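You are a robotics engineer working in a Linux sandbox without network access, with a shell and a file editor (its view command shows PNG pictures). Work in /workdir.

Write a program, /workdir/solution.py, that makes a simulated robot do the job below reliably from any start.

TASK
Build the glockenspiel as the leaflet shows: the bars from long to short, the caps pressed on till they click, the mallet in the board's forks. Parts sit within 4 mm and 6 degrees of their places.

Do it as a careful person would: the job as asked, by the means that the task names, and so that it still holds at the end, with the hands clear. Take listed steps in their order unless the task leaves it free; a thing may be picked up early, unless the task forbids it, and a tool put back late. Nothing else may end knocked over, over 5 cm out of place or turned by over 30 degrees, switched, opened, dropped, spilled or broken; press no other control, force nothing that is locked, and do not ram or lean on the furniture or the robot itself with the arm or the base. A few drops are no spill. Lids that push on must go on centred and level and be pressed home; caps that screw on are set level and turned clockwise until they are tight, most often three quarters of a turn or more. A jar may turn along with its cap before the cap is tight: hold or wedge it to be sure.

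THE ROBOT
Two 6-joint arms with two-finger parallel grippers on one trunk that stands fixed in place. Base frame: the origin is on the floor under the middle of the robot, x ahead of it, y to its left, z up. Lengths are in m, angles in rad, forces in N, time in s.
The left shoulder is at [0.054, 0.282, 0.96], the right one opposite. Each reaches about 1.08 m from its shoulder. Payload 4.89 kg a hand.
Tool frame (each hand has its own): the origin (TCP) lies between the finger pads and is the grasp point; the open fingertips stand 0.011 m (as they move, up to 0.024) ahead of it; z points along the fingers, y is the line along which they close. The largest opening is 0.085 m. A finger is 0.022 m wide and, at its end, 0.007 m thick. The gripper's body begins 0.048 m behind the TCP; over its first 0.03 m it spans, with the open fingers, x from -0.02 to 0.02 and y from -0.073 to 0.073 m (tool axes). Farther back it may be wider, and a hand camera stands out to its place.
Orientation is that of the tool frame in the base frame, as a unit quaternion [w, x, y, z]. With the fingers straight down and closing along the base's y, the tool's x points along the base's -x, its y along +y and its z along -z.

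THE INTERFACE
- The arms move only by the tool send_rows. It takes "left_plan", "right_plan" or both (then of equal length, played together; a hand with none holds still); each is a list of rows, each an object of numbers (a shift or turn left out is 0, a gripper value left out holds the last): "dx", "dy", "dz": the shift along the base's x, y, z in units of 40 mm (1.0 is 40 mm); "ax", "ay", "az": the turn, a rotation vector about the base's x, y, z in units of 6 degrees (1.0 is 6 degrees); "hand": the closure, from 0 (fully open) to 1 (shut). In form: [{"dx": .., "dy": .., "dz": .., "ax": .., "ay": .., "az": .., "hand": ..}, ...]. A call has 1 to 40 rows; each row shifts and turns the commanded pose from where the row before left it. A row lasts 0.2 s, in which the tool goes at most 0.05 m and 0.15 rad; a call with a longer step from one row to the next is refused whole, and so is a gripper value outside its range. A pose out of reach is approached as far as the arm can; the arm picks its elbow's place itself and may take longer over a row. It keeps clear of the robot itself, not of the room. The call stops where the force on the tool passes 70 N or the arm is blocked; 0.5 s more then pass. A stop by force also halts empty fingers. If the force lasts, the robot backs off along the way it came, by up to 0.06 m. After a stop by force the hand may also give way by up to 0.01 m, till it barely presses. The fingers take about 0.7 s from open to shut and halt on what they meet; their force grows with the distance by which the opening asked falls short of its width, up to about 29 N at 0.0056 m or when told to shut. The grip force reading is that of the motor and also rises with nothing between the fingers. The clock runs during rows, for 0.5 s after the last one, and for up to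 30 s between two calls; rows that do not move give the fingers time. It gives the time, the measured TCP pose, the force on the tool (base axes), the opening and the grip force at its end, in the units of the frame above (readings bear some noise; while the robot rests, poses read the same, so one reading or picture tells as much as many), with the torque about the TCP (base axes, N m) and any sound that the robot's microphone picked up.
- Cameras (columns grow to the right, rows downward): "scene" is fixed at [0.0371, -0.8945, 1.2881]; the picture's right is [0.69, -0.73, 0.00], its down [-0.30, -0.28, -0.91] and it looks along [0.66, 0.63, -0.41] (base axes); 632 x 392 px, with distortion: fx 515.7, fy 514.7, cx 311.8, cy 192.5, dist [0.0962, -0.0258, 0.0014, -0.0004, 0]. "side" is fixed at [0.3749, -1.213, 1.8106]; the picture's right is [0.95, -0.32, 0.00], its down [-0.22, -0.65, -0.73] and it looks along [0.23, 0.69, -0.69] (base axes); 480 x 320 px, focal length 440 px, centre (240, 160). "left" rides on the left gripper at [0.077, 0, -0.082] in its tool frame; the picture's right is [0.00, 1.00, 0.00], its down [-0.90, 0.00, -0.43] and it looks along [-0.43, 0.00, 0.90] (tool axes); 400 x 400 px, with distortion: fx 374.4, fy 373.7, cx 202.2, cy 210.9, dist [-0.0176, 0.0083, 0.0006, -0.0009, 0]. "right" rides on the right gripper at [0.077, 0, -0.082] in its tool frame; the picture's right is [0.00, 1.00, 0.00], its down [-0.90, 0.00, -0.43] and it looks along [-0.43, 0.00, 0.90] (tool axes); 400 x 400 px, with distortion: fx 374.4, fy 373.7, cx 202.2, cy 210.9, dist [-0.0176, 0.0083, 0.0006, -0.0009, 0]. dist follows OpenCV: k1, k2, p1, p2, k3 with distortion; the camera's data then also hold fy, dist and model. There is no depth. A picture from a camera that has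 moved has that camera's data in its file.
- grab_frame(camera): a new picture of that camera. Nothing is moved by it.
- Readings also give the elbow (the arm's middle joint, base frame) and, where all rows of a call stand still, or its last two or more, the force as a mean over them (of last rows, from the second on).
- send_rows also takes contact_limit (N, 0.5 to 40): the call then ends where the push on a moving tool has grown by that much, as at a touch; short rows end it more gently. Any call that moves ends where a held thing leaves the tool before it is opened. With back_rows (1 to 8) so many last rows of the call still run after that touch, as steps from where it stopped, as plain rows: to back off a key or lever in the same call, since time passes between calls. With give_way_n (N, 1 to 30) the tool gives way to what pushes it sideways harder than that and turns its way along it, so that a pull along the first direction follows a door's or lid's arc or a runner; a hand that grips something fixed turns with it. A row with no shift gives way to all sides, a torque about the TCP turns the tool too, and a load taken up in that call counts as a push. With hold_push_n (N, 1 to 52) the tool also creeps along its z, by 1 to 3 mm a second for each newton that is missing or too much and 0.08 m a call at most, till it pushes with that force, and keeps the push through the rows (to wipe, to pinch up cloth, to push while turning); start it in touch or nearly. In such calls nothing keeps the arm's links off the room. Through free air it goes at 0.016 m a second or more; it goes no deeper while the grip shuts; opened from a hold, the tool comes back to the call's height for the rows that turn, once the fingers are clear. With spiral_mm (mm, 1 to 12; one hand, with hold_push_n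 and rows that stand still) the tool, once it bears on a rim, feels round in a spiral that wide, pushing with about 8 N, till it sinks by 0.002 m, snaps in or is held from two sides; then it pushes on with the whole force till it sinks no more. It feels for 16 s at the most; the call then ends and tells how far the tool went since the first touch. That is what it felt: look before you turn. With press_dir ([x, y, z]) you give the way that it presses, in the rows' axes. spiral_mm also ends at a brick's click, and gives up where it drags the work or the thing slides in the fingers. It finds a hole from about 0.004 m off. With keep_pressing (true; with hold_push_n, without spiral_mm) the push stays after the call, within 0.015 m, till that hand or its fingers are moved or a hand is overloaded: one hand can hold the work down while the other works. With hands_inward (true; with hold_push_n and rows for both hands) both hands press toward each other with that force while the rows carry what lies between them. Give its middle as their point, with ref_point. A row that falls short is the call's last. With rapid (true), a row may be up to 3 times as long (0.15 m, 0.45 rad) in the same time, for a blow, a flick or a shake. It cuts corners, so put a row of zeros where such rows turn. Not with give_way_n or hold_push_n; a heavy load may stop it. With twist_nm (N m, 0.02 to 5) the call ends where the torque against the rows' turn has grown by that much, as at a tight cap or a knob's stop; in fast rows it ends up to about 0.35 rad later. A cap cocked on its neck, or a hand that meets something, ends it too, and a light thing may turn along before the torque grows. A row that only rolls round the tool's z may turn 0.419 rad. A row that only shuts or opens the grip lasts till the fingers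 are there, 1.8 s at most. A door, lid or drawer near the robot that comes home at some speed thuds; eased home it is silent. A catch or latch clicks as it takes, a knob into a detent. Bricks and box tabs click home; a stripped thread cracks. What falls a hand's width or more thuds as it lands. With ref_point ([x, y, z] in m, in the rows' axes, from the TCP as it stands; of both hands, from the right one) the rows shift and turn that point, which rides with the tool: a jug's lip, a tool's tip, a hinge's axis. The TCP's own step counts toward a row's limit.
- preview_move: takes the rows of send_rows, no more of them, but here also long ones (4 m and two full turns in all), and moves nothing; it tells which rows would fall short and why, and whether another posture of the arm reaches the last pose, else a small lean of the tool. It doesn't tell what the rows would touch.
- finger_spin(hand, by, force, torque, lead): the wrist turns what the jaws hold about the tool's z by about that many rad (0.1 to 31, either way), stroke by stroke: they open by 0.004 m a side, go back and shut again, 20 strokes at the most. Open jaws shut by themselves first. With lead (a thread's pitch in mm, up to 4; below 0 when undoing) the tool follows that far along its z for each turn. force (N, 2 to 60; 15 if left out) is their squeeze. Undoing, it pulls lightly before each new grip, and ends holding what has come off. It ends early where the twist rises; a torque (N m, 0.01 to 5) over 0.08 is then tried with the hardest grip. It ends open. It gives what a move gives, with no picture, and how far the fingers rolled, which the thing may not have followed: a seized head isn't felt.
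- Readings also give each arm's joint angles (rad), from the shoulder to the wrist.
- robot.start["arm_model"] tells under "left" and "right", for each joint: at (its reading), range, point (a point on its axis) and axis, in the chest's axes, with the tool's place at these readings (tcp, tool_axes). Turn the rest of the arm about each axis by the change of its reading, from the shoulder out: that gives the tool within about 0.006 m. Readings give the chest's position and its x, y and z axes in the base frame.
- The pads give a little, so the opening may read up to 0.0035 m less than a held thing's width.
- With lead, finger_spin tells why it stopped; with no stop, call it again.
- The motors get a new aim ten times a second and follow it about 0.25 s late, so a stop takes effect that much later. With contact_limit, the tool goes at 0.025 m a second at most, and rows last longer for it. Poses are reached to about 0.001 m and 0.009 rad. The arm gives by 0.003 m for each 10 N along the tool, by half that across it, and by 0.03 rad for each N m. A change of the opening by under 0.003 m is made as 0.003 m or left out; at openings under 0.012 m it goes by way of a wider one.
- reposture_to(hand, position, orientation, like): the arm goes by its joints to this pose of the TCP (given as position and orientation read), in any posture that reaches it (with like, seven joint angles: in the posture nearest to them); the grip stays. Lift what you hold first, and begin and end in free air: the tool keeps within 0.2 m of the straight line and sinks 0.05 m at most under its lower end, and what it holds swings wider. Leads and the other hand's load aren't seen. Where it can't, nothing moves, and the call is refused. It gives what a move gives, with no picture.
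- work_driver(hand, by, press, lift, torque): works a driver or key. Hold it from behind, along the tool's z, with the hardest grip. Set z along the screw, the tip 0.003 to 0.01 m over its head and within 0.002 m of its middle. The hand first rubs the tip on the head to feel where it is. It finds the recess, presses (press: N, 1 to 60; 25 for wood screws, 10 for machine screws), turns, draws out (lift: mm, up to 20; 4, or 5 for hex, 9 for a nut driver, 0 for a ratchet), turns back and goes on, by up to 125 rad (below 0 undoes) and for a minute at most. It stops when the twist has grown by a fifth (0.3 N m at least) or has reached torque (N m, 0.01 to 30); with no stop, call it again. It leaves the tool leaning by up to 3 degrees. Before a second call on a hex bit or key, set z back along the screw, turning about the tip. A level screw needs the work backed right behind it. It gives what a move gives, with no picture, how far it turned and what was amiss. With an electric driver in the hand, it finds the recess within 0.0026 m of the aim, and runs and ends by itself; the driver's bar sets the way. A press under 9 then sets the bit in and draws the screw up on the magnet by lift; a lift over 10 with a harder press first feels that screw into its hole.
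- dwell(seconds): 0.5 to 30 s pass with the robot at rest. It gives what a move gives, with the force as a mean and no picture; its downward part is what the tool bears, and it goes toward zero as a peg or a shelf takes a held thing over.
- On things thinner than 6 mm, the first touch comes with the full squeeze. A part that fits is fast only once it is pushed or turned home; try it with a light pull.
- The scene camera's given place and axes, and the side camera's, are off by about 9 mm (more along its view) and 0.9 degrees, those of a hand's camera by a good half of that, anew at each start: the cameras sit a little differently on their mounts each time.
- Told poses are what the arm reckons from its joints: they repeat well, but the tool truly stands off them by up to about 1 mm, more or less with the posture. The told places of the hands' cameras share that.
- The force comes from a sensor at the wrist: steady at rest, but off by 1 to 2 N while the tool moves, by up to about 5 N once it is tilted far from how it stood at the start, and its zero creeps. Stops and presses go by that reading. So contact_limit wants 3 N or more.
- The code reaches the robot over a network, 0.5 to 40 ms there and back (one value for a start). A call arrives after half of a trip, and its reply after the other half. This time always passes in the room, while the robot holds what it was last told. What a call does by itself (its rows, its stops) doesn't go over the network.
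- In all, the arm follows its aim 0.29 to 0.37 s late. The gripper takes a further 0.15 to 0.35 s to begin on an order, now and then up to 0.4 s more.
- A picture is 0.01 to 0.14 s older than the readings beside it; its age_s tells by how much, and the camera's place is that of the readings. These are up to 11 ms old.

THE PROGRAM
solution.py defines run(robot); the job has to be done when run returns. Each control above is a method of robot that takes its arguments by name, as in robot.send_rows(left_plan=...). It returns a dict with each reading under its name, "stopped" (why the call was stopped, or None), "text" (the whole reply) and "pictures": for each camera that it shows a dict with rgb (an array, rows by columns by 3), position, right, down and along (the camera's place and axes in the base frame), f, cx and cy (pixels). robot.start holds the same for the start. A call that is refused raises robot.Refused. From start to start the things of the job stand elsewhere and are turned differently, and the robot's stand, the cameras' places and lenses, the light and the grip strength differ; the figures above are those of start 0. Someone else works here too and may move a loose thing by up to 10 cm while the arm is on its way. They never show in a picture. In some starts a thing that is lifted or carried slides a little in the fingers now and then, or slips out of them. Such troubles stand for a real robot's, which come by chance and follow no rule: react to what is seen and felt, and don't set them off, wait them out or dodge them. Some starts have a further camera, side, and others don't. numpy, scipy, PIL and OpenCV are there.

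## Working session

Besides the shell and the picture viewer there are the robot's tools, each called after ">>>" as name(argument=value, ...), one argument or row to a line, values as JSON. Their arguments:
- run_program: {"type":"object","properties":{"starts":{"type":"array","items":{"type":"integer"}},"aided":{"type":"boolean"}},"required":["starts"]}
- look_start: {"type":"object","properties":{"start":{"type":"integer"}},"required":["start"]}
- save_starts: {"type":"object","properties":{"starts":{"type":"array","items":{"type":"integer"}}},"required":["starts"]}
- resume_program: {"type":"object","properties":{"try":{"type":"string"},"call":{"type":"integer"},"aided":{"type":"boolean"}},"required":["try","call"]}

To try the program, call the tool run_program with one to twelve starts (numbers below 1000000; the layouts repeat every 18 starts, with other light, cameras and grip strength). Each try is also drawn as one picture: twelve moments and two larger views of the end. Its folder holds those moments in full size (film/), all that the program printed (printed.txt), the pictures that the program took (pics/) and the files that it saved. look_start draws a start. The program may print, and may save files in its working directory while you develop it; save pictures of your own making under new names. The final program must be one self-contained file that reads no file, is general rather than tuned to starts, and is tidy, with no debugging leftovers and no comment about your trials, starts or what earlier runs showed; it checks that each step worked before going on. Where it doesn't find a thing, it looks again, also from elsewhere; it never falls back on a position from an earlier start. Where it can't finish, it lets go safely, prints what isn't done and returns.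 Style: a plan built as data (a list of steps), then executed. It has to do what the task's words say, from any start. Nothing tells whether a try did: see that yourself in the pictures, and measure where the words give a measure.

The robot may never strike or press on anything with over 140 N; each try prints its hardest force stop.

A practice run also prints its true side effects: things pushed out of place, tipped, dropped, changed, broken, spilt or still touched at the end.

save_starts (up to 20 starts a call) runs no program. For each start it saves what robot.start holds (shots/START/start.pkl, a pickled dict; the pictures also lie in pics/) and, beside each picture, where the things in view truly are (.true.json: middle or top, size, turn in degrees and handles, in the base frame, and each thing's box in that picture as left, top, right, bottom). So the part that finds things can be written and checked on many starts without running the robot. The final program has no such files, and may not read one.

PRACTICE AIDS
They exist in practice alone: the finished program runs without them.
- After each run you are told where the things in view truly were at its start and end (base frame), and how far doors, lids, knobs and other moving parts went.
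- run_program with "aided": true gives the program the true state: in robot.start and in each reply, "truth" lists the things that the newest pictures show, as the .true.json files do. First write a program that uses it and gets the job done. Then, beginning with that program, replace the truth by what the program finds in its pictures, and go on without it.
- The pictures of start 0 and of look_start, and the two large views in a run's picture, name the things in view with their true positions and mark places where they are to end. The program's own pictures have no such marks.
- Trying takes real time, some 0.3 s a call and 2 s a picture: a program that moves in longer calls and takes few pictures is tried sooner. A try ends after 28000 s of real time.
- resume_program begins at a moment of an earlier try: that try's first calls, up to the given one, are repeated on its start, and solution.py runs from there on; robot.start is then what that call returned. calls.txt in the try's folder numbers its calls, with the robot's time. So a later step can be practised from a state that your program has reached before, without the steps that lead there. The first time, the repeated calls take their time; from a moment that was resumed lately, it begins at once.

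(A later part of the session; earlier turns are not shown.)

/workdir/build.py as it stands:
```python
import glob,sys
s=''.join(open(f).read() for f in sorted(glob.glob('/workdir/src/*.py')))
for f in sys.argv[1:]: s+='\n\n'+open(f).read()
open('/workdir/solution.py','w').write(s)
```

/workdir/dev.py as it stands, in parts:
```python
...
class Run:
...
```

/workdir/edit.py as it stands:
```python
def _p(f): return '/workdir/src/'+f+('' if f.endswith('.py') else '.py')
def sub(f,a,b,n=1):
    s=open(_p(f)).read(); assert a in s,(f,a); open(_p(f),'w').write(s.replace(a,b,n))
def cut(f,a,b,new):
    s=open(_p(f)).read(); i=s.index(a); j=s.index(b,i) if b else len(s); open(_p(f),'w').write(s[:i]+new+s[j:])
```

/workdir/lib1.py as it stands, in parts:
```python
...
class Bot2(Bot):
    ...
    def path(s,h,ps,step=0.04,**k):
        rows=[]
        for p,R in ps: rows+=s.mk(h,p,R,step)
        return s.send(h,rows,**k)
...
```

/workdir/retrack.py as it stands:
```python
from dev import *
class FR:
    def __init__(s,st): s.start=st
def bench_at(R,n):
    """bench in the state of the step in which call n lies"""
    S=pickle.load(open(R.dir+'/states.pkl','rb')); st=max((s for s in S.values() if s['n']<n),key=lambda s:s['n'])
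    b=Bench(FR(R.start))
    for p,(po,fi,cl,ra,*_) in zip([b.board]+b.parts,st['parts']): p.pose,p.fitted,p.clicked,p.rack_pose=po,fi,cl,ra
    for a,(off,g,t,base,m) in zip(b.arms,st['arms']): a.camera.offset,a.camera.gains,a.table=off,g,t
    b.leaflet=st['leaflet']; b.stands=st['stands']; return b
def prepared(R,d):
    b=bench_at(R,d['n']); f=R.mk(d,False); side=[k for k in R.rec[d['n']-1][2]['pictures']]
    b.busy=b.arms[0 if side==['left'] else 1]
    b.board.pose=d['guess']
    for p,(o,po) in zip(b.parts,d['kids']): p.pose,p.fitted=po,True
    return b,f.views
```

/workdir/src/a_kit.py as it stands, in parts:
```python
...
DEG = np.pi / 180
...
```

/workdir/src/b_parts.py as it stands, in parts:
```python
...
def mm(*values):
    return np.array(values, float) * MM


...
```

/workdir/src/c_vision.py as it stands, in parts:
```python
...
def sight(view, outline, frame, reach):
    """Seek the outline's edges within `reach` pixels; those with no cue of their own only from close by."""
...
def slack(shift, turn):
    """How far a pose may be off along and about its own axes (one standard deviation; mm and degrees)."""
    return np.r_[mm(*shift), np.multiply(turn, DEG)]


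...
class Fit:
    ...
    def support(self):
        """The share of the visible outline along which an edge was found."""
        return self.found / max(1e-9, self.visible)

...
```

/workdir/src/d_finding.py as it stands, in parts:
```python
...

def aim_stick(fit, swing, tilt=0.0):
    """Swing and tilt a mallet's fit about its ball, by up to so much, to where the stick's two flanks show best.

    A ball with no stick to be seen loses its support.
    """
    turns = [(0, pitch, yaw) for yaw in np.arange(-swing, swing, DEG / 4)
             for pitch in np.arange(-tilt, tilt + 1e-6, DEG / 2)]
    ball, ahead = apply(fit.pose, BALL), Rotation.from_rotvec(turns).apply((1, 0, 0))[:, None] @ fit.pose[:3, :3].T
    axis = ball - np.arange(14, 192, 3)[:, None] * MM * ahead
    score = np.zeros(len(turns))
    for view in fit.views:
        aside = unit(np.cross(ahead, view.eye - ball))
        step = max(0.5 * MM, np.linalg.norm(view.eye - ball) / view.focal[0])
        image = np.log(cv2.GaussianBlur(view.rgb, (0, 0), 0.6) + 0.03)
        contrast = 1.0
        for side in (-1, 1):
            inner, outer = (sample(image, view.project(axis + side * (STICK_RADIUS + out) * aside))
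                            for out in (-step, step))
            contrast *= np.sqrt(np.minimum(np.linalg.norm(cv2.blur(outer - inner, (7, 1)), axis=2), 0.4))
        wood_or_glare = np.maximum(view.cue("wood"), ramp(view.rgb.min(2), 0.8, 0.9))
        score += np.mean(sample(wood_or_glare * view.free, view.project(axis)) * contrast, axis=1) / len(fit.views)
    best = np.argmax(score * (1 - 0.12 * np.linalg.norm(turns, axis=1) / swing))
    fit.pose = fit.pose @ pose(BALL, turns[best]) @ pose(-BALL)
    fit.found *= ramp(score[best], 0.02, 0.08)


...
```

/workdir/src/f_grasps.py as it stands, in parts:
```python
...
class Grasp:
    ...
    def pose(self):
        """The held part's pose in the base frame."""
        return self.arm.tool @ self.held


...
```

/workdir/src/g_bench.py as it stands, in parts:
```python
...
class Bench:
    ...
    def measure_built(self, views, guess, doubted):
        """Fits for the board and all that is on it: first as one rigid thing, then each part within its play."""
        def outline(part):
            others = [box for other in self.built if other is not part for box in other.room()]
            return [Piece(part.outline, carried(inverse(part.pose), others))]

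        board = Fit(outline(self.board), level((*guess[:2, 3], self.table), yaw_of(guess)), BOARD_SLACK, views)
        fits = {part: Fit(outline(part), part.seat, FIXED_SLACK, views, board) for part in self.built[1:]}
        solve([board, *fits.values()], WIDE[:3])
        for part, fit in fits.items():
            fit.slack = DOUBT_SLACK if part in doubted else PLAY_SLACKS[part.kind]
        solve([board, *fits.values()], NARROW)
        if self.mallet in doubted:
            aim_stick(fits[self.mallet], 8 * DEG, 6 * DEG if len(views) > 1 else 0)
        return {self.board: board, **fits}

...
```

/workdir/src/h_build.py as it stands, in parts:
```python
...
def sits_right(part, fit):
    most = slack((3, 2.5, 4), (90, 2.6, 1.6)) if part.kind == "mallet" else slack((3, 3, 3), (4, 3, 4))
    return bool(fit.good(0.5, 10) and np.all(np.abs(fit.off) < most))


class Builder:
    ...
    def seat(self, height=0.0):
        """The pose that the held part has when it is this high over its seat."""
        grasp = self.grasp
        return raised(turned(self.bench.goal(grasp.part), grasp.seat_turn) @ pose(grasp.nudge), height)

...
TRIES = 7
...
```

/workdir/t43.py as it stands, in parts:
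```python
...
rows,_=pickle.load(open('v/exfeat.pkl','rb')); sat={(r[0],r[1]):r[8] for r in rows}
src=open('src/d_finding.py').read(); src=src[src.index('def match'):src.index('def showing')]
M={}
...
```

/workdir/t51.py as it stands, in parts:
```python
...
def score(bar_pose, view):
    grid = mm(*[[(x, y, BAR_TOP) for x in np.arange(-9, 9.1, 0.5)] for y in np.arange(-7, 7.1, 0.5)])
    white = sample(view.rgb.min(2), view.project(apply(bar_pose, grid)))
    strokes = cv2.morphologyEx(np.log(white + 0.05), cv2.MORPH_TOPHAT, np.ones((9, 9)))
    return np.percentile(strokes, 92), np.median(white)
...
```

View /workdir/v/a.png

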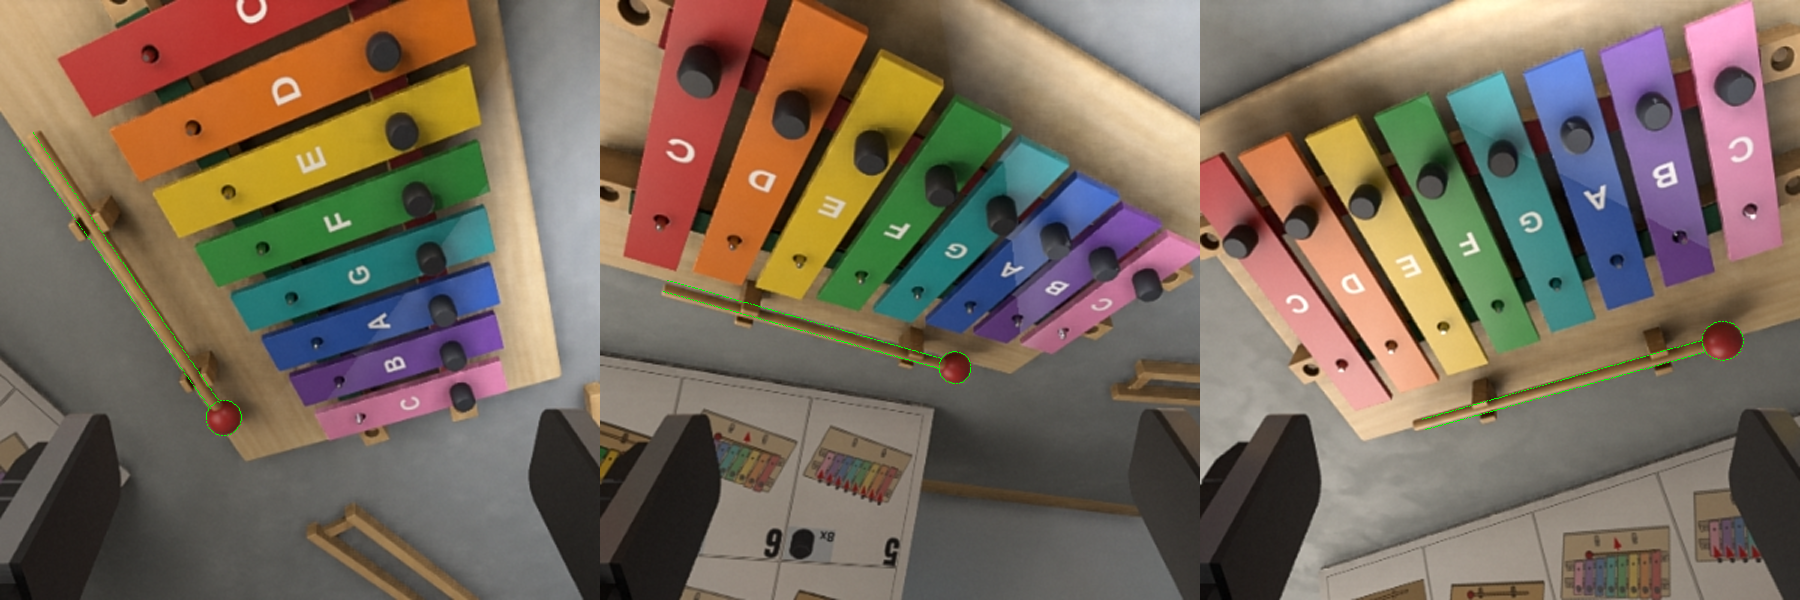

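```bash
cd /workdir && python3 - <<'E'
from edit import *
sub('d_finding','def aim_stick(fit, swing, tilt=0.0):','def aim_stick(fit, swing, tilt=0.0, bias=0.0):')
sub('d_finding','    A ball with no stick to be seen loses its support.','    The whole swing costs the share `bias` of its score. A ball with no stick to be seen loses its support.')
sub('d_finding','1 - 0.12 * np.linalg.norm(turns','1 - bias * np.linalg.norm(turns')
sub('g_bench','8 * DEG, 6 * DEG if len(views) > 1 else 0)','8 * DEG, 6 * DEG if len(views) > 1 else 0, bias=0.5)')
E
cat > t66.py <<'E'
from retrack import *
import copy as cp
_aim=aim_stick
import dev
res={}
for dn in sorted(glob.glob('runs/03[578]*')):
    R=Run(os.path.basename(dn))
    ds=[d for d in R.fits if d['who']=='track' and len(d['kids'])==19 and len(d['views'])<=3]
    if '038' in dn: ds=ds[1::2]
    for d in ds[:1]+ds[-2:-1]+ds[-1:]:
        b,views=prepared(R,d); seat=b.mallet.seat
        for case,turn in (('ok',(0,0,0)),('prong',(0,-4.6*DEG,0)),('aside',(0,0,4*DEG))):
            b.mallet.seat=seat@pose(mm(55,0,0),turn)@pose(mm(-55,0,0))
            dev.aim_stick=lambda *a,**k:None
            f0=b.measure_built(views,d['guess'],[b.mallet])[b.mallet]
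            for bias in (0.12,0.3,0.5,0.7):
                f=cp.copy(f0); _aim(f,8*DEG,6*DEG if len(views)>1 else 0,bias)
                m=(np.abs(f.off)/slack((3, 2.5, 4), (90, 2.6, 1.6))).max()
                res.setdefault((case,len(views)>1,bias),[]).append((m,sits_right(b.mallet,f)))
for k in sorted(res):
    a=np.array(res[k],float); print(k,len(a),'pass %d'%a[:,1].sum(),np.sort(a[:,0])[[0,1,2,-3,-2,-1]].round(2))
E
timeout 570 python3 t66.py
```

```text
('aside', False, 0.12) 43 pass 0 [1.65 1.82 2.02 2.94 2.94 3.7 ]
('aside', False, 0.3) 43 pass 1 [0.71 1.22 1.64 2.67 2.94 2.94]
('aside', False, 0.5) 43 pass 1 [0.71 1.22 1.5  2.67 2.94 2.94]
('aside', False, 0.7) 43 pass 2 [0.34 0.71 1.05 2.67 2.94 2.94]
('aside', True, 0.12) 53 pass 0 [1.14 1.14 1.15 2.69 2.71 2.71]
('aside', True, 0.3) 53 pass 0 [1.04 1.1  1.1  2.69 2.71 2.71]
('aside', True, 0.5) 53 pass 0 [1.04 1.16 1.32 2.65 2.71 2.71]
('aside', True, 0.7) 53 pass 0 [1.04 1.32 1.32 2.64 2.64 2.65]
('ok', False, 0.12) 43 pass 42 [0.05 0.11 0.14 0.51 0.51 0.56]
('ok', False, 0.3) 43 pass 42 [0.05 0.11 0.14 0.51 0.51 0.56]
('ok', False, 0.5) 43 pass 42 [0.05 0.11 0.14 0.42 0.46 0.56]
('ok', False, 0.7) 43 pass 42 [0.05 0.11 0.12 0.42 0.46 0.56]
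('ok', True, 0.12) 53 pass 52 [0.09 0.19 0.19 0.67 0.93 1.49]
('ok', True, 0.3) 53 pass 53 [0.09 0.19 0.19 0.55 0.55 0.56]
('ok', True, 0.5) 53 pass 53 [0.09 0.13 0.13 0.55 0.55 0.56]
('ok', True, 0.7) 53 pass 53 [0.09 0.13 0.13 0.55 0.55 0.56]
('prong', False, 0.12) 43 pass 41 [0.27 0.36 0.38 0.87 0.97 1.54]
('prong', False, 0.3) 43 pass 42 [0.19 0.36 0.38 0.87 0.87 0.97]
('prong', False, 0.5) 43 pass 42 [0.19 0.36 0.38 0.87 0.87 0.97]
('prong', False, 0.7) 43 pass 42 [0.19 0.36 0.38 0.87 0.87 0.97]
('prong', True, 0.12) 53 pass 0 [1.13 1.39 1.39 2.19 2.19 2.23]
('prong', True, 0.3) 53 pass 1 [0.71 1.08 1.39 2.03 2.04 2.04]
('prong', True, 0.5) 53 pass 2 [0.71 0.81 1.08 1.87 1.88 1.89]
('prong', True, 0.7) 53 pass 16 [0.71 0.73 0.73 1.78 1.78 1.88]
```

```bash
cd /workdir && sed -i 's/bias=0.5)/bias=0.3)/' src/g_bench.py && python3 build.py d_log.py && awk 'length>120' src/*.py
```

```text
(no output)
```

>>> run_program(
  starts=[146,147,148,149,150,151,152,153,154,155,156,157],
)

```text
start 146: the program ran to its end; ended at 642 s after 461 calls; force stops 0; side effects: none; picture: runs/039_start146/film.png
truly, at the start (base frame, m): glockenspiel board middle [0.83, -0.084, 0.735], turned -89.0 degrees; red felted rail middle [0.614, -0.215, 0.739], turned -90.0 degrees; green felted rail middle [0.898, -0.358, 0.736], turned -173.0 degrees; red bar middle [0.712, 0.246, 0.734], turned -85.0 degrees; orange bar middle [0.913, 0.195, 0.734], turned -98.0 degrees; yellow bar middle [0.721, 0.136, 0.734], turned -85.0 degrees; green bar middle [0.928, 0.304, 0.734], turned -98.0 degrees; teal bar middle [0.905, 0.14, 0.734], turned -98.0 degrees; blue bar middle [0.708, 0.301, 0.734], turned -85.0 degrees; purple bar middle [0.92, 0.249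, 0.734], turned -98.0 degrees; pink bar middle [0.716, 0.191, 0.734], turned -85.0 degrees; mallet middle [0.666, -0.065, 0.741], turned -89.0 degrees; pin cap middle [0.889, -0.482, 0.726], turned 106.0 degrees; pin cap middle [0.768, -0.456, 0.726], turned -71.0 degrees; pin cap middle [0.726, -0.472, 0.726], turned 75.0 degrees; pin cap middle [0.82, -0.27, 0.726], turned 24.0 degrees
truly, at the end (base frame, m): glockenspiel board middle [0.831, -0.084, 0.735], turned -89.0 degrees; red felted rail middle [0.887, -0.083, 0.748], turned -92.0 degrees; green felted rail middle [0.811, -0.084, 0.745], turned -85.0 degrees; red bar middle [0.847, 0.029, 0.753], turned -89.0 degrees; orange bar middle [0.848, -0.003, 0.753], turned -89.0 degrees; yellow bar middle [0.848, -0.036, 0.753], turned -89.0 degrees; green bar middle [0.849, -0.067, 0.753], turned -89.0 degrees; teal bar middle [0.85, -0.099, 0.753], turned -89.0 degrees; blue bar middle [0.851, -0.131, 0.753], turned -89.0 degrees; purple bar middle [0.852, -0.164, 0.753], turned -89.0 degrees; pink bar middle [0.853, -0.195, 0.753], turned -89.0 degrees; mallet middle [0.736, -0.087, 0.746], turned -88.0 degrees; pin cap middle [0.886, -0.131, 0.763], turned 167.0 degrees; pin cap middle [0.887, -0.099, 0.763], turned 5.0 degrees; pin cap middle [0.885, -0.163, 0.763], turned 136.0 degrees; pin cap middle [0.889, -0.035, 0.763], turned 57.0 degrees

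start 147: the program ran to its end; ended at 935 s after 596 calls; force stops 0; side effects: none; picture: runs/039_start147/film.png
truly, at the start (base frame, m): glockenspiel board middle [0.876, 0.009, 0.735], turned -96.0 degrees; red felted rail middle [0.829, -0.195, 0.739], turned -2.0 degrees; green felted rail middle [0.829, -0.28, 0.736], turned -3.0 degrees; red bar middle [0.722, 0.372, 0.734], turned -91.0 degrees; orange bar middle [0.936, 0.301, 0.734], turned -82.0 degrees; yellow bar middle [0.721, 0.262, 0.734], turned -91.0 degrees; green bar middle [0.92, 0.409, 0.734], turned -82.0 degrees; teal bar middle [0.944, 0.246, 0.734], turned -82.0 degrees; blue bar middle [0.723, 0.427, 0.734], turned -91.0 degrees; purple bar middle [0.928, 0.355, 0.734], turned -82.0 degrees; pink bar middle [0.722, 0.317, 0.734], turned -91.0 degrees; mallet middle [0.641, -0.063, 0.741], turned -92.0 degrees; pin cap middle [0.826, -0.364, 0.726], turned -106.0 degrees; pin cap middle [0.68, -0.343, 0.726], turned -58.0 degrees; pin cap middle [0.632, -0.232, 0.726], turned 86.0 degrees; pin cap middle [0.717, -0.36, 0.726], turned 79.0 degrees
truly, at the end (base frame, m): glockenspiel board middle [0.877, 0.009, 0.735], turned -96.0 degrees; red felted rail middle [0.933, 0.004, 0.748], turned 81.0 degrees; green felted rail middle [0.859, 0.011, 0.745], turned 88.0 degrees; red bar middle [0.906, 0.118, 0.753], turned -96.0 degrees; orange bar middle [0.903, 0.087, 0.753], turned -96.0 degrees; yellow bar middle [0.9, 0.055, 0.753], turned -95.0 degrees; green bar middle [0.897, 0.024, 0.753], turned -96.0 degrees; teal bar middle [0.894, -0.008, 0.753], turned -96.0 degrees; blue bar middle [0.891, -0.04, 0.753], turned -96.0 degrees; purple bar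 middle [0.887, -0.072, 0.753], turned -96.0 degrees; pink bar middle [0.884, -0.104, 0.753], turned -96.0 degrees; mallet middle [0.783, 0.019, 0.746], turned -95.0 degrees; pin cap middle [0.935, 0.02, 0.763], turned -66.0 degrees; pin cap middle [0.92, -0.075, 0.763], turned 16.0 degrees; pin cap middle [0.94, 0.051, 0.763], turned 82.0 degrees; pin cap middle [0.925, -0.044, 0.763], turned 119.0 degrees
Trying to fit the pink bar's cap: it slipped out of the fingers.
Trying to fit the mallet: it slipped out of the fingers.

start 148: the program ran to its end; ended at 5440 s after 2993 calls; force stops 0; side effects: none; picture: runs/039_start148/film.png
truly, at the start (base frame, m): glockenspiel board middle [0.856, -0.088, 0.735], turned 90.0 degrees; red felted rail middle [0.821, -0.284, 0.739], turned 2.0 degrees; green felted rail middle [0.965, -0.393, 0.736], turned -1.0 degrees; red bar middle [0.732, 0.267, 0.734], turned -90.0 degrees; orange bar middle [0.924, 0.18, 0.734], turned -109.0 degrees; yellow bar middle [0.731, 0.157, 0.734], turned -90.0 degrees; green bar middle [0.96, 0.284, 0.734], turned -109.0 degrees; teal bar middle [0.906, 0.128, 0.734], turned -109.0 degrees; blue bar middle [0.732, 0.322, 0.734], turned -90.0 degrees; purple bar middle [0.942, 0.232, 0.734], turned -109.0 degrees; pink bar middle [0.731, 0.212, 0.734], turned -90.0 degrees; mallet middle [0.679, -0.019, 0.741], turned -74.0 degrees; pin cap middle [0.668, -0.334, 0.726], turned -75.0 degrees; pin cap middle [0.789, -0.383, 0.726], turned -106.0 degrees; pin cap middle [0.832, -0.428, 0.726], turned 32.0 degrees; pin cap middle [0.694, -0.187, 0.726], turned -60.0 degrees
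truly, at the end (base frame, m): glockenspiel board middle [0.822, -0.275, 0.735], turned 122.0 degrees; red felted rail middle [0.768, -0.308, 0.748], turned 122.0 degrees; green felted rail middle [0.837, -0.264, 0.745], turned 126.0 degrees; red bar middle [0.865, -0.379, 0.754], turned -56.0 degrees; orange bar middle [0.847, -0.353, 0.755], turned -56.0 degrees; yellow bar middle [0.83, -0.331, 0.759], turned -61.0 degrees; green bar middle [0.809, -0.304, 0.759], turned -59.0 degrees; teal bar middle [0.788, -0.275, 0.758], turned -54.0 degrees; blue bar middle [0.77, -0.25, 0.758], turned -57.0 degrees; purple bar middle [0.753, -0.225, 0.758], turned -61.0 degrees; pink bar middle [0.723, -0.213, 0.759], turned -69.0 degrees; mallet middle [0.652, -0.029, 0.741], turned -89.0 degrees; pin cap middle [0.81, -0.377, 0.764], turned 6.0 degrees; pin cap middle [0.793, -0.349, 0.764], turned -26.0 degrees; pin cap middle [0.759, -0.295, 0.764], turned 144.0 degrees; pin cap middle [0.827, -0.404, 0.764], turned -9.0 degrees
Trying to fit the teal bar's cap: it slipped out of the fingers.
Trying to fit the purple bar's cap: it slipped out of the fingers.
Trying to fit the pink bar's cap: it slipped out of the fingers.
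Leaving a cap for later: the pink bar's cap is nowhere to be seen.
Trying to fit the pink bar's cap: the pink bar's cap is nowhere to be seen.
Leaving a cap for later: the pink bar's cap is nowhere to be seen.
Trying to fit the pink bar's cap: the pink bar's cap is nowhere to be seen.
Leaving a cap for later: the pink bar's cap is nowhere to be seen.
Trying to fit the pink bar's cap: the pink bar's cap is nowhere to be seen.
Leaving a cap for later: the pink bar's cap is nowhere to be seen.
Trying to fit the pink bar's cap: the pink bar's cap is nowhere to be seen.
Leaving a cap for later: the pink bar's cap is nowhere to be seen.
Trying to fit the pink bar's cap: the pink bar's cap is nowhere to be seen.
Leaving a cap for later: the pink bar's cap is nowhere to be seen.
Trying to fit the pink bar's cap: it slipped out of the fingers.
Not done: fit the pink bar's cap; press the pink bar's cap home; fit the mallet; check the instrument

start 149: the program ran to its end; ended at 645 s after 461 calls; force stops 0; side effects: none; picture: runs/039_start149/film.png
truly, at the start (base frame, m): glockenspiel board middle [0.79, -0.095, 0.735], turned -96.0 degrees; red felted rail middle [0.743, -0.314, 0.739], turned 0.0 degrees; green felted rail middle [0.728, -0.385, 0.736], turned 0.0 degrees; red bar middle [0.66, 0.23, 0.734], turned -88.0 degrees; orange bar middle [0.91, 0.205, 0.734], turned -123.0 degrees; yellow bar middle [0.664, 0.121, 0.734], turned -88.0 degrees; green bar middle [0.969, 0.297, 0.734], turned -123.0 degrees; teal bar middle [0.88, 0.159, 0.734], turned -123.0 degrees; blue bar middle [0.658, 0.285, 0.734], turned -88.0 degrees; purple bar middle [0.939, 0.251, 0.734], turned -123.0 degrees; pink bar middle [0.662, 0.175, 0.734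], turned -88.0 degrees; mallet middle [0.608, -0.099, 0.741], turned -99.0 degrees; pin cap middle [0.567, -0.325, 0.726], turned -17.0 degrees; pin cap middle [0.92, -0.48, 0.726], turned 178.0 degrees; pin cap middle [0.94, -0.301, 0.726], turned 146.0 degrees; pin cap middle [0.779, -0.484, 0.726], turned 89.0 degrees
truly, at the end (base frame, m): glockenspiel board middle [0.792, -0.095, 0.735], turned -96.0 degrees; red felted rail middle [0.848, -0.1, 0.748], turned 81.0 degrees; green felted rail middle [0.772, -0.093, 0.745], turned 87.0 degrees; red bar middle [0.822, 0.014, 0.753], turned -95.0 degrees; orange bar middle [0.818, -0.017, 0.753], turned -96.0 degrees; yellow bar middle [0.816, -0.049, 0.753], turned -96.0 degrees; green bar middle [0.812, -0.08, 0.753], turned -96.0 degrees; teal bar middle [0.809, -0.113, 0.753], turned -96.0 degrees; blue bar middle [0.806, -0.144, 0.753], turned -95.0 degrees; purple bar middle [0.802, -0.176, 0.753], turned -95.0 degrees; pink bar middle [0.799, -0.208, 0.753], turned -95.0 degrees; mallet middle [0.697, -0.084, 0.746], turned -95.0 degrees; pin cap middle [0.85, -0.084, 0.763], turned 52.0 degrees; pin cap middle [0.845, -0.116, 0.763], turned -128.0 degrees; pin cap middle [0.86, -0.021, 0.763], turned -145.0 degrees; pin cap middle [0.84, -0.148, 0.763], turned 144.0 degrees

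start 150: the program ran to its end; ended at 934 s after 600 calls; force stops 0; side effects: none; picture: runs/039_start150/film.png
truly, at the start (base frame, m): glockenspiel board middle [0.79, 0.06, 0.735], turned -92.0 degrees; red felted rail middle [0.727, -0.158, 0.739], turned 0.0 degrees; green felted rail middle [0.872, -0.389, 0.736], turned 166.0 degrees; red bar middle [0.646, 0.395, 0.734], turned -89.0 degrees; orange bar middle [0.825, 0.354, 0.734], turned -88.0 degrees; yellow bar middle [0.649, 0.285, 0.734], turned -89.0 degrees; green bar middle [0.821, 0.464, 0.734], turned -88.0 degrees; teal bar middle [0.827, 0.299, 0.734], turned -88.0 degrees; blue bar middle [0.645, 0.45, 0.734], turned -89.0 degrees; purple bar middle [0.823, 0.409, 0.734], turned -88.0 degrees; pink bar middle [0.648, 0.34, 0.734], turned -89.0 degrees; mallet middle [0.6, 0.061, 0.741], turned -92.0 degrees; pin cap middle [1.002, -0.291, 0.726], turned 132.0 degrees; pin cap middle [0.698, -0.327, 0.726], turned 36.0 degrees; pin cap middle [0.645, -0.238, 0.726], turned 114.0 degrees; pin cap middle [0.935, -0.177, 0.726], turned -14.0 degrees
truly, at the end (base frame, m): glockenspiel board middle [0.791, 0.06, 0.735], turned -92.0 degrees; red felted rail middle [0.847, 0.057, 0.748], turned -96.0 degrees; green felted rail middle [0.772, 0.06, 0.745], turned -89.0 degrees; red bar middle [0.815, 0.17, 0.753], turned -93.0 degrees; orange bar middle [0.813, 0.139, 0.753], turned -92.0 degrees; yellow bar middle [0.812, 0.107, 0.753], turned -92.0 degrees; green bar middle [0.81, 0.075, 0.753], turned -93.0 degrees; teal bar middle [0.809, 0.043, 0.753], turned -92.0 degrees; blue bar middle [0.808, 0.011, 0.753], turned -92.0 degrees; purple bar middle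 [0.806, -0.021, 0.753], turned -93.0 degrees; pink bar middle [0.805, -0.053, 0.753], turned -92.0 degrees; mallet middle [0.697, 0.064, 0.746], turned -92.0 degrees; pin cap middle [0.839, -0.022, 0.763], turned -171.0 degrees; pin cap middle [0.836, -0.054, 0.763], turned 79.0 degrees; pin cap middle [0.843, 0.01, 0.763], turned -174.0 degrees; pin cap middle [0.852, 0.105, 0.763], turned 28.0 degrees
Trying to fit the green bar: it slipped out of the fingers.
Trying to fit the pink bar: it slipped out of the fingers.
Trying to fit the pink bar: the fingers didn't shut on the pink bar.
Trying to fit the teal bar's cap: it slipped out of the fingers.

start 151: the program ran to its end; ended at 713 s after 471 calls; force stops 0; side effects: none; picture: runs/039_start151/film.png
truly, at the start (base frame, m): glockenspiel board middle [0.791, -0.004, 0.735], turned -91.0 degrees; red felted rail middle [0.736, -0.21, 0.739], turned 2.0 degrees; green felted rail middle [0.765, -0.262, 0.736], turned 0.0 degrees; red bar middle [0.678, 0.302, 0.734], turned -87.0 degrees; orange bar middle [0.856, 0.303, 0.734], turned -89.0 degrees; yellow bar middle [0.684, 0.192, 0.734], turned -87.0 degrees; green bar middle [0.853, 0.413, 0.734], turned -89.0 degrees; teal bar middle [0.857, 0.248, 0.734], turned -89.0 degrees; blue bar middle [0.675, 0.357, 0.734], turned -87.0 degrees; purple bar middle [0.854, 0.358, 0.734], turned -89.0 degrees; pink bar middle [0.681, 0.247, 0.734], turned -87.0 degrees; mallet middle [0.594, 0.025, 0.741], turned -95.0 degrees; pin cap middle [0.784, -0.342, 0.726], turned 5.0 degrees; pin cap middle [0.635, -0.348, 0.726], turned -167.0 degrees; pin cap middle [0.878, -0.314, 0.726], turned -30.0 degrees; pin cap middle [0.953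, -0.25, 0.726], turned -89.0 degrees
truly, at the end (base frame, m): glockenspiel board middle [0.793, -0.004, 0.735], turned -91.0 degrees; red felted rail middle [0.849, -0.006, 0.748], turned 86.0 degrees; green felted rail middle [0.773, -0.003, 0.745], turned 93.0 degrees; red bar middle [0.813, 0.109, 0.753], turned -91.0 degrees; orange bar middle [0.812, 0.076, 0.753], turned -91.0 degrees; yellow bar middle [0.812, 0.044, 0.753], turned -91.0 degrees; green bar middle [0.812, 0.012, 0.753], turned -91.0 degrees; teal bar middle [0.811, -0.019, 0.753], turned -92.0 degrees; blue bar middle [0.811, -0.052, 0.753], turned -91.0 degrees; purple bar middle [0.81, -0.084, 0.753], turned -91.0 degrees; pink bar middle [0.81, -0.116, 0.753], turned -91.0 degrees; mallet middle [0.699, -0.002, 0.746], turned -91.0 degrees; pin cap middle [0.843, -0.085, 0.763], turned 50.0 degrees; pin cap middle [0.841, -0.117, 0.763], turned -123.0 degrees; pin cap middle [0.848, -0.022, 0.763], turned 46.0 degrees; pin cap middle [0.85, 0.01, 0.763], turned -16.0 degrees
Trying to fit the red rail: it slipped out of the fingers.

start 152: the program ran to its end; ended at 809 s after 529 calls; force stops 0; side effects: none; picture: runs/039_start152/film.png
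truly, at the start (base frame, m): glockenspiel board middle [0.837, 0.064, 0.735], turned -88.0 degrees; red felted rail middle [0.796, -0.376, 0.739], turned -1.0 degrees; green felted rail middle [0.821, -0.261, 0.736], turned -4.0 degrees; red bar middle [0.706, 0.38, 0.734], turned -89.0 degrees; orange bar middle [0.918, 0.352, 0.734], turned -91.0 degrees; yellow bar middle [0.709, 0.271, 0.734], turned -89.0 degrees; green bar middle [0.92, 0.462, 0.734], turned -91.0 degrees; teal bar middle [0.916, 0.297, 0.734], turned -91.0 degrees; blue bar middle [0.705, 0.435, 0.734], turned -89.0 degrees; purple bar middle [0.919, 0.407, 0.734], turned -91.0 degrees; pink bar middle [0.708, 0.326, 0.734], turned -89.0 degrees; mallet middle [0.648, 0.04, 0.741], turned -84.0 degrees; pin cap middle [0.874, -0.174, 0.726], turned -97.0 degrees; pin cap middle [0.713, -0.17, 0.726], turned -50.0 degrees; pin cap middle [0.758, -0.171, 0.726], turned 31.0 degrees; pin cap middle [0.703, -0.135, 0.726], turned 85.0 degrees
truly, at the end (base frame, m): glockenspiel board middle [0.838, 0.064, 0.735], turned -88.0 degrees; red felted rail middle [0.894, 0.066, 0.748], turned 88.0 degrees; green felted rail middle [0.819, 0.064, 0.745], turned 95.0 degrees; red bar middle [0.854, 0.176, 0.753], turned -89.0 degrees; orange bar middle [0.854, 0.145, 0.753], turned -88.0 degrees; yellow bar middle [0.856, 0.114, 0.753], turned -89.0 degrees; green bar middle [0.857, 0.081, 0.753], turned -89.0 degrees; teal bar middle [0.857, 0.049, 0.753], turned -89.0 degrees; blue bar middle [0.859, 0.017, 0.753], turned -89.0 degrees; purple bar middle [0.859, -0.015, 0.753], turned -89.0 degrees; pink bar middle [0.86, -0.047, 0.753], turned -89.0 degrees; mallet middle [0.743, 0.061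, 0.746], turned -88.0 degrees; pin cap middle [0.896, 0.146, 0.763], turned -94.0 degrees; pin cap middle [0.894, 0.05, 0.763], turned -78.0 degrees; pin cap middle [0.895, 0.082, 0.763], turned 3.0 degrees; pin cap middle [0.895, 0.114, 0.763], turned 42.0 degrees
Trying to fit the red rail: it slipped out of the fingers.
Trying to fit the green rail: the green rail isn't in the hand.

start 153: the program ran to its end; ended at 623 s after 451 calls; force stops 0; side effects: none; picture: runs/039_start153/film.png
truly, at the start (base frame, m): glockenspiel board middle [0.877, -0.016, 0.735], turned -175.0 degrees; red felted rail middle [0.861, -0.215, 0.739], turned -8.0 degrees; green felted rail middle [0.773, -0.334, 0.736], turned 172.0 degrees; red bar middle [0.716, 0.308, 0.734], turned -101.0 degrees; orange bar middle [0.948, 0.232, 0.734], turned -110.0 degrees; yellow bar middle [0.695, 0.2, 0.734], turned -101.0 degrees; green bar middle [0.985, 0.336, 0.734], turned -110.0 degrees; teal bar middle [0.929, 0.181, 0.734], turned -110.0 degrees; blue bar middle [0.727, 0.362, 0.734], turned -101.0 degrees; purple bar middle [0.966, 0.284, 0.734], turned -110.0 degrees; pink bar middle [0.705, 0.254, 0.734], turned -101.0 degrees; mallet middle [0.656, -0.082, 0.741], turned -79.0 degrees; pin cap middle [0.773, -0.453, 0.726], turned -102.0 degrees; pin cap middle [0.802, -0.492, 0.726], turned 155.0 degrees; pin cap middle [0.74, -0.477, 0.726], turned -15.0 degrees; pin cap middle [0.946, -0.416, 0.726], turned 98.0 degrees
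truly, at the end (base frame, m): glockenspiel board middle [0.878, -0.016, 0.735], turned -175.0 degrees; red felted rail middle [0.883, -0.071, 0.748], turned 2.0 degrees; green felted rail middle [0.876, 0.004, 0.745], turned -172.0 degrees; red bar middle [0.991, -0.023, 0.753], turned -175.0 degrees; orange bar middle [0.959, -0.027, 0.753], turned -175.0 degrees; yellow bar middle [0.928, -0.029, 0.753], turned -175.0 degrees; green bar middle [0.895, -0.032, 0.753], turned -175.0 degrees; teal bar middle [0.864, -0.035, 0.753], turned -175.0 degrees; blue bar middle [0.832, -0.038, 0.753], turned -175.0 degrees; purple bar middle [0.8, -0.041, 0.753], turned -175.0 degrees; pink bar middle [0.768, -0.043, 0.753], turned -175.0 degrees; mallet middle [0.869, 0.078, 0.746], turned -175.0 degrees; pin cap middle [0.899, -0.071, 0.763], turned -66.0 degrees; pin cap middle [0.802, -0.074, 0.763], turned 174.0 degrees; pin cap middle [0.835, -0.073, 0.763], turned 5.0 degrees; pin cap middle [0.995, -0.068, 0.763], turned 119.0 degrees

start 154: the program ran to its end; ended at 701 s after 480 calls; force stops 0; side effects: none; picture: runs/039_start154/film.png
truly, at the start (base frame, m): glockenspiel board middle [0.803, -0.112, 0.735], turned -92.0 degrees; red felted rail middle [0.78, -0.318, 0.739], turned 2.0 degrees; green felted rail middle [0.715, -0.392, 0.736], turned 3.0 degrees; red bar middle [0.668, 0.207, 0.734], turned -88.0 degrees; orange bar middle [0.879, 0.198, 0.734], turned -111.0 degrees; yellow bar middle [0.671, 0.097, 0.734], turned -88.0 degrees; green bar middle [0.919, 0.3, 0.734], turned -111.0 degrees; teal bar middle [0.859, 0.147, 0.734], turned -111.0 degrees; blue bar middle [0.666, 0.262, 0.734], turned -88.0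 degrees; purple bar middle [0.899, 0.249, 0.734], turned -111.0 degrees; pink bar middle [0.669, 0.152, 0.734], turned -88.0 degrees; mallet middle [0.61, -0.083, 0.741], turned -91.0 degrees; pin cap middle [0.651, -0.23, 0.726], turned 166.0 degrees; pin cap middle [0.604, -0.236, 0.726], turned 96.0 degrees; pin cap middle [0.905, -0.389, 0.726], turned 164.0 degrees; pin cap middle [0.595, -0.299, 0.726], turned 177.0 degrees
truly, at the end (base frame, m): glockenspiel board middle [0.804, -0.111, 0.735], turned -92.0 degrees; red felted rail middle [0.861, -0.112, 0.748], turned 85.0 degrees; green felted rail middle [0.784, -0.11, 0.745], turned 92.0 degrees; red bar middle [0.826, 0.001, 0.753], turned -92.0 degrees; orange bar middle [0.825, -0.03, 0.753], turned -92.0 degrees; yellow bar middle [0.824, -0.063, 0.753], turned -92.0 degrees; green bar middle [0.823, -0.095, 0.753], turned -91.0 degrees; teal bar middle [0.822, -0.127, 0.753], turned -91.0 degrees; blue bar middle [0.821, -0.159, 0.753], turned -92.0 degrees; purple bar middle [0.82, -0.191, 0.753], turned -92.0 degrees; pink bar middle [0.819, -0.223, 0.753], turned -91.0 degrees; mallet middle [0.709, -0.108, 0.746], turned -92.0 degrees; pin cap middle [0.87, -0.001, 0.763], turned 149.0 degrees; pin cap middle [0.867, -0.032, 0.763], turned 170.0 degrees; pin cap middle [0.865, -0.064, 0.763], turned -153.0 degrees; pin cap middle [0.859, -0.128, 0.763], turned -140.0 degrees
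Trying to fit the purple bar: it slipped out of the fingers.

start 155: the program ran to its end; ended at 1002 s after 622 calls; force stops 0; side effects: none; picture: runs/039_start155/film.png
truly, at the start (base frame, m): glockenspiel board middle [0.813, 0.015, 0.735], turned -86.0 degrees; red felted rail middle [0.84, -0.196, 0.739], turned 175.0 degrees; green felted rail middle [0.764, -0.283, 0.736], turned 176.0 degrees; red bar middle [0.674, 0.335, 0.734], turned -91.0 degrees; orange bar middle [0.879, 0.273, 0.734], turned -91.0 degrees; yellow bar middle [0.671, 0.225, 0.734], turned -91.0 degrees; green bar middle [0.881, 0.383, 0.734], turned -91.0 degrees; teal bar middle [0.878, 0.218, 0.734], turned -91.0 degrees; blue bar middle [0.675, 0.39, 0.734], turned -91.0 degrees; purple bar middle [0.88, 0.328, 0.734], turned -91.0 degrees; pink bar middle [0.672, 0.28, 0.734], turned -91.0 degrees; mallet middle [0.623, 0.078, 0.741], turned -94.0 degrees; pin cap middle [0.697, -0.412, 0.726], turned -131.0 degrees; pin cap middle [0.626, -0.155, 0.726], turned 69.0 degrees; pin cap middle [0.877, -0.385, 0.726], turned -3.0 degrees; pin cap middle [0.633, -0.102, 0.726], turned 26.0 degrees
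truly, at the end (base frame, m): glockenspiel board middle [0.815, 0.015, 0.735], turned -86.0 degrees; red felted rail middle [0.871, 0.019, 0.748], turned -90.0 degrees; green felted rail middle [0.795, 0.015, 0.745], turned 97.0 degrees; red bar middle [0.827, 0.128, 0.753], turned -87.0 degrees; orange bar middle [0.829, 0.097, 0.753], turned -87.0 degrees; yellow bar middle [0.831, 0.065, 0.753], turned -87.0 degrees; green bar middle [0.833, 0.033, 0.753], turned -87.0 degrees; teal bar middle [0.834, 0.001, 0.753], turned -87.0 degrees; blue bar middle [0.837, -0.031, 0.753], turned -87.0 degrees; purple bar middle [0.838, -0.063, 0.753], turned -87.0 degrees; pink bar middle [0.84, -0.095, 0.753], turned -87.0 degrees; mallet middle [0.719, 0.01, 0.746], turned -86.0 degrees; pin cap middle [0.871, -0.029, 0.763], turned -67.0 degrees; pin cap middle [0.871, 0.035, 0.763], turned 147.0 degrees; pin cap middle [0.871, 0.067, 0.763], turned 31.0 degrees; pin cap middle [0.87, 0.131, 0.763], turned 14.0 degrees
Trying to fit the red rail: it slipped out of the fingers.
Trying to fit the green rail: it slipped out of the fingers.
Trying to fit the green rail: it slipped out of the fingers.
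Trying to fit the orange bar's cap: it slipped out of the fingers.

start 156: the program ran to its end; ended at 694 s after 472 calls; force stops 0; side effects: none; picture: runs/039_start156/film.png
truly, at the start (base frame, m): glockenspiel board middle [0.809, -0.048, 0.735], turned 95.0 degrees; red felted rail middle [0.753, -0.268, 0.739], turned 2.0 degrees; green felted rail middle [0.738, -0.308, 0.736], turned 2.0 degrees; red bar middle [0.655, 0.279, 0.734], turned -79.0 degrees; orange bar middle [0.846, 0.213, 0.734], turned -84.0 degrees; yellow bar middle [0.676, 0.171, 0.734], turned -79.0 degrees; green bar middle [0.834, 0.322, 0.734], turned -84.0 degrees; teal bar middle [0.852, 0.158, 0.734], turned -84.0 degrees; blue bar middle [0.644, 0.333, 0.734], turned -79.0 degrees; purple bar middle [0.84, 0.268, 0.734], turned -84.0 degrees; pink bar middle [0.665, 0.225, 0.734], turned -79.0 degrees; mallet middle [0.589, 0.005, 0.741], turned -91.0 degrees; pin cap middle [0.918, -0.404, 0.726], turned 25.0 degrees; pin cap middle [0.767, -0.402, 0.726], turned -8.0 degrees; pin cap middle [0.651, -0.447, 0.726], turned 152.0 degrees; pin cap middle [0.774, -0.364, 0.726], turned -13.0 degrees
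truly, at the end (base frame, m): glockenspiel board middle [0.811, -0.048, 0.735], turned 95.0 degrees; red felted rail middle [0.756, -0.052, 0.748], turned 91.0 degrees; green felted rail middle [0.83, -0.046, 0.745], turned 98.0 degrees; red bar middle [0.802, -0.16, 0.753], turned -84.0 degrees; orange bar middle [0.799, -0.128, 0.753], turned -85.0 degrees; yellow bar middle [0.796, -0.096, 0.753], turned -86.0 degrees; green bar middle [0.794, -0.065, 0.753], turned -86.0 degrees; teal bar middle [0.791, -0.032, 0.753], turned -85.0 degrees; blue bar middle [0.788, -0.001, 0.753], turned -85.0 degrees; purple bar middle [0.786, 0.031, 0.753], turned -85.0 degrees; pink bar middle [0.783, 0.063, 0.753], turned -86.0 degrees; mallet middle [0.905, -0.039, 0.746], turned 94.0 degrees; pin cap middle [0.755, -0.004, 0.763], turned 121.0 degrees; pin cap middle [0.757, -0.1, 0.763], turned 57.0 degrees; pin cap middle [0.754, 0.028, 0.763], turned -114.0 degrees; pin cap middle [0.758, -0.132, 0.763], turned 7.0 degrees
Trying to fit the green rail: it slipped out of the fingers.

start 157: the program ran to its end; ended at 886 s after 546 calls; force stops 0; side effects: none; picture: runs/039_start157/film.png
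truly, at the start (base frame, m): glockenspiel board middle [0.788, 0.07, 0.735], turned -88.0 degrees; red felted rail middle [0.744, -0.156, 0.739], turned -11.0 degrees; green felted rail middle [0.756, -0.222, 0.736], turned 2.0 degrees; red bar middle [0.694, 0.382, 0.734], turned -92.0 degrees; orange bar middle [0.877, 0.342, 0.734], turned -76.0 degrees; yellow bar middle [0.69, 0.272, 0.734], turned -92.0 degrees; green bar middle [0.849, 0.449, 0.734], turned -76.0 degrees; teal bar middle [0.89, 0.289, 0.734], turned -76.0 degrees; blue bar middle [0.696, 0.437, 0.734], turned -92.0 degrees; purple bar middle [0.863, 0.396, 0.734], turned -76.0 degrees; pink bar middle [0.692, 0.327, 0.734], turned -92.0 degrees; mallet middle [0.61, 0.091, 0.741], turned -85.0 degrees; pin cap middle [0.675, -0.337, 0.726], turned 132.0 degrees; pin cap middle [0.881, -0.262, 0.726], turned 97.0 degrees; pin cap middle [0.81, -0.269, 0.726], turned -25.0 degrees; pin cap middle [0.954, -0.037, 0.726], turned 163.0 degrees
truly, at the end (base frame, m): glockenspiel board middle [0.79, 0.069, 0.735], turned -88.0 degrees; red felted rail middle [0.846, 0.071, 0.748], turned -91.0 degrees; green felted rail middle [0.77, 0.07, 0.745], turned 95.0 degrees; red bar middle [0.805, 0.183, 0.753], turned -88.0 degrees; orange bar middle [0.806, 0.152, 0.753], turned -89.0 degrees; yellow bar middle [0.807, 0.118, 0.753], turned -89.0 degrees; green bar middle [0.808, 0.087, 0.753], turned -88.0 degrees; teal bar middle [0.809, 0.055, 0.753], turned -88.0 degrees; blue bar middle [0.81, 0.023, 0.753], turned -88.0 degrees; purple bar middle [0.811, -0.009, 0.753], turned -88.0 degrees; pink bar middle [0.812, -0.041, 0.753], turned -88.0 degrees; mallet middle [0.695, 0.067, 0.746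], turned -88.0 degrees; pin cap middle [0.845, 0.055, 0.763], turned 179.0 degrees; pin cap middle [0.848, 0.152, 0.763], turned 159.0 degrees; pin cap middle [0.847, 0.12, 0.763], turned 37.0 degrees; pin cap middle [0.849, 0.184, 0.763], turned -166.0 degrees
Trying to fit the red bar: it slipped out of the fingers.
Trying to fit the green bar: it slipped out of the fingers.
Trying to fit the green bar: it slipped out of the fingers.
```

```bash
cd /workdir && ls && wc -l src/*.py && ls runs/039_start148 && wc -l runs/039_start148/log.txt && df -h . | tail -1
```

```text
alltruth.py
build.py
cam0_left.pkl
cam0_right.pkl
colstat.py
d_after.py
d_drop.py
d_drop2.py
d_drop3.py
d_flip.py
d_leaf.py
d_log.py
d_near.py
d_push.py
d_resume.py
d_settle.py
d_survey.py
d_truth.py
d_wipe.py
dev.py
dig.py
edit.py
exset.py
lib0.py
lib1.py
log.txt
margins.py
mkresume.py
model_shots.pkl
mont.py
ov.py
p_right.pkl
pfit.py
pics
reach.py
replay.py
retrack.py
runs
shots
solution.py
src
src_bak_ctx5
src_bak_ctx6
start0
t1.py
t10.py
t11.py
t2.py
t20.py
t21.py
t22.py
t23.py
t24.py
t3.py
t30.py
t31.py
t32.py
t33.py
t34.py
t35.py
t4.py
t40.py
t41.py
t42.py
t43.py
t44.py
t45.py
t46.py
t47.py
t48.py
t49.py
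t5.py
t50.py
t51.py
t52.py
t53.py
t54.py
t55.py
t56.py
t57.py
t58.py
t6.py
t60.py
t61.py
t62.py
t63.py
t64.py
t65.py
t66.py
t7.py
t8.py
t9.py
texam.py
theld.py
tmal.py
tmal2.py
tplan.py
trail.py
treg.py
tstat.py
tstick.py
tstock.py
tturn.py
v
  275 src/a_kit.py
  179 src/b_parts.py
  320 src/c_vision.py
  188 src/d_finding.py
  111 src/e_arms.py
  136 src/f_grasps.py
  112 src/f_turning.py
  414 src/g_bench.py
  349 src/h_build.py
 2084 total
calls.txt
film
film.png
fits.pkl
log.txt
pics
printed.txt
rec.pkl
solution.py
states.pkl
5591 runs/039_start148/log.txt
/dev/vda        252G  6.4G   75G   8% /
```

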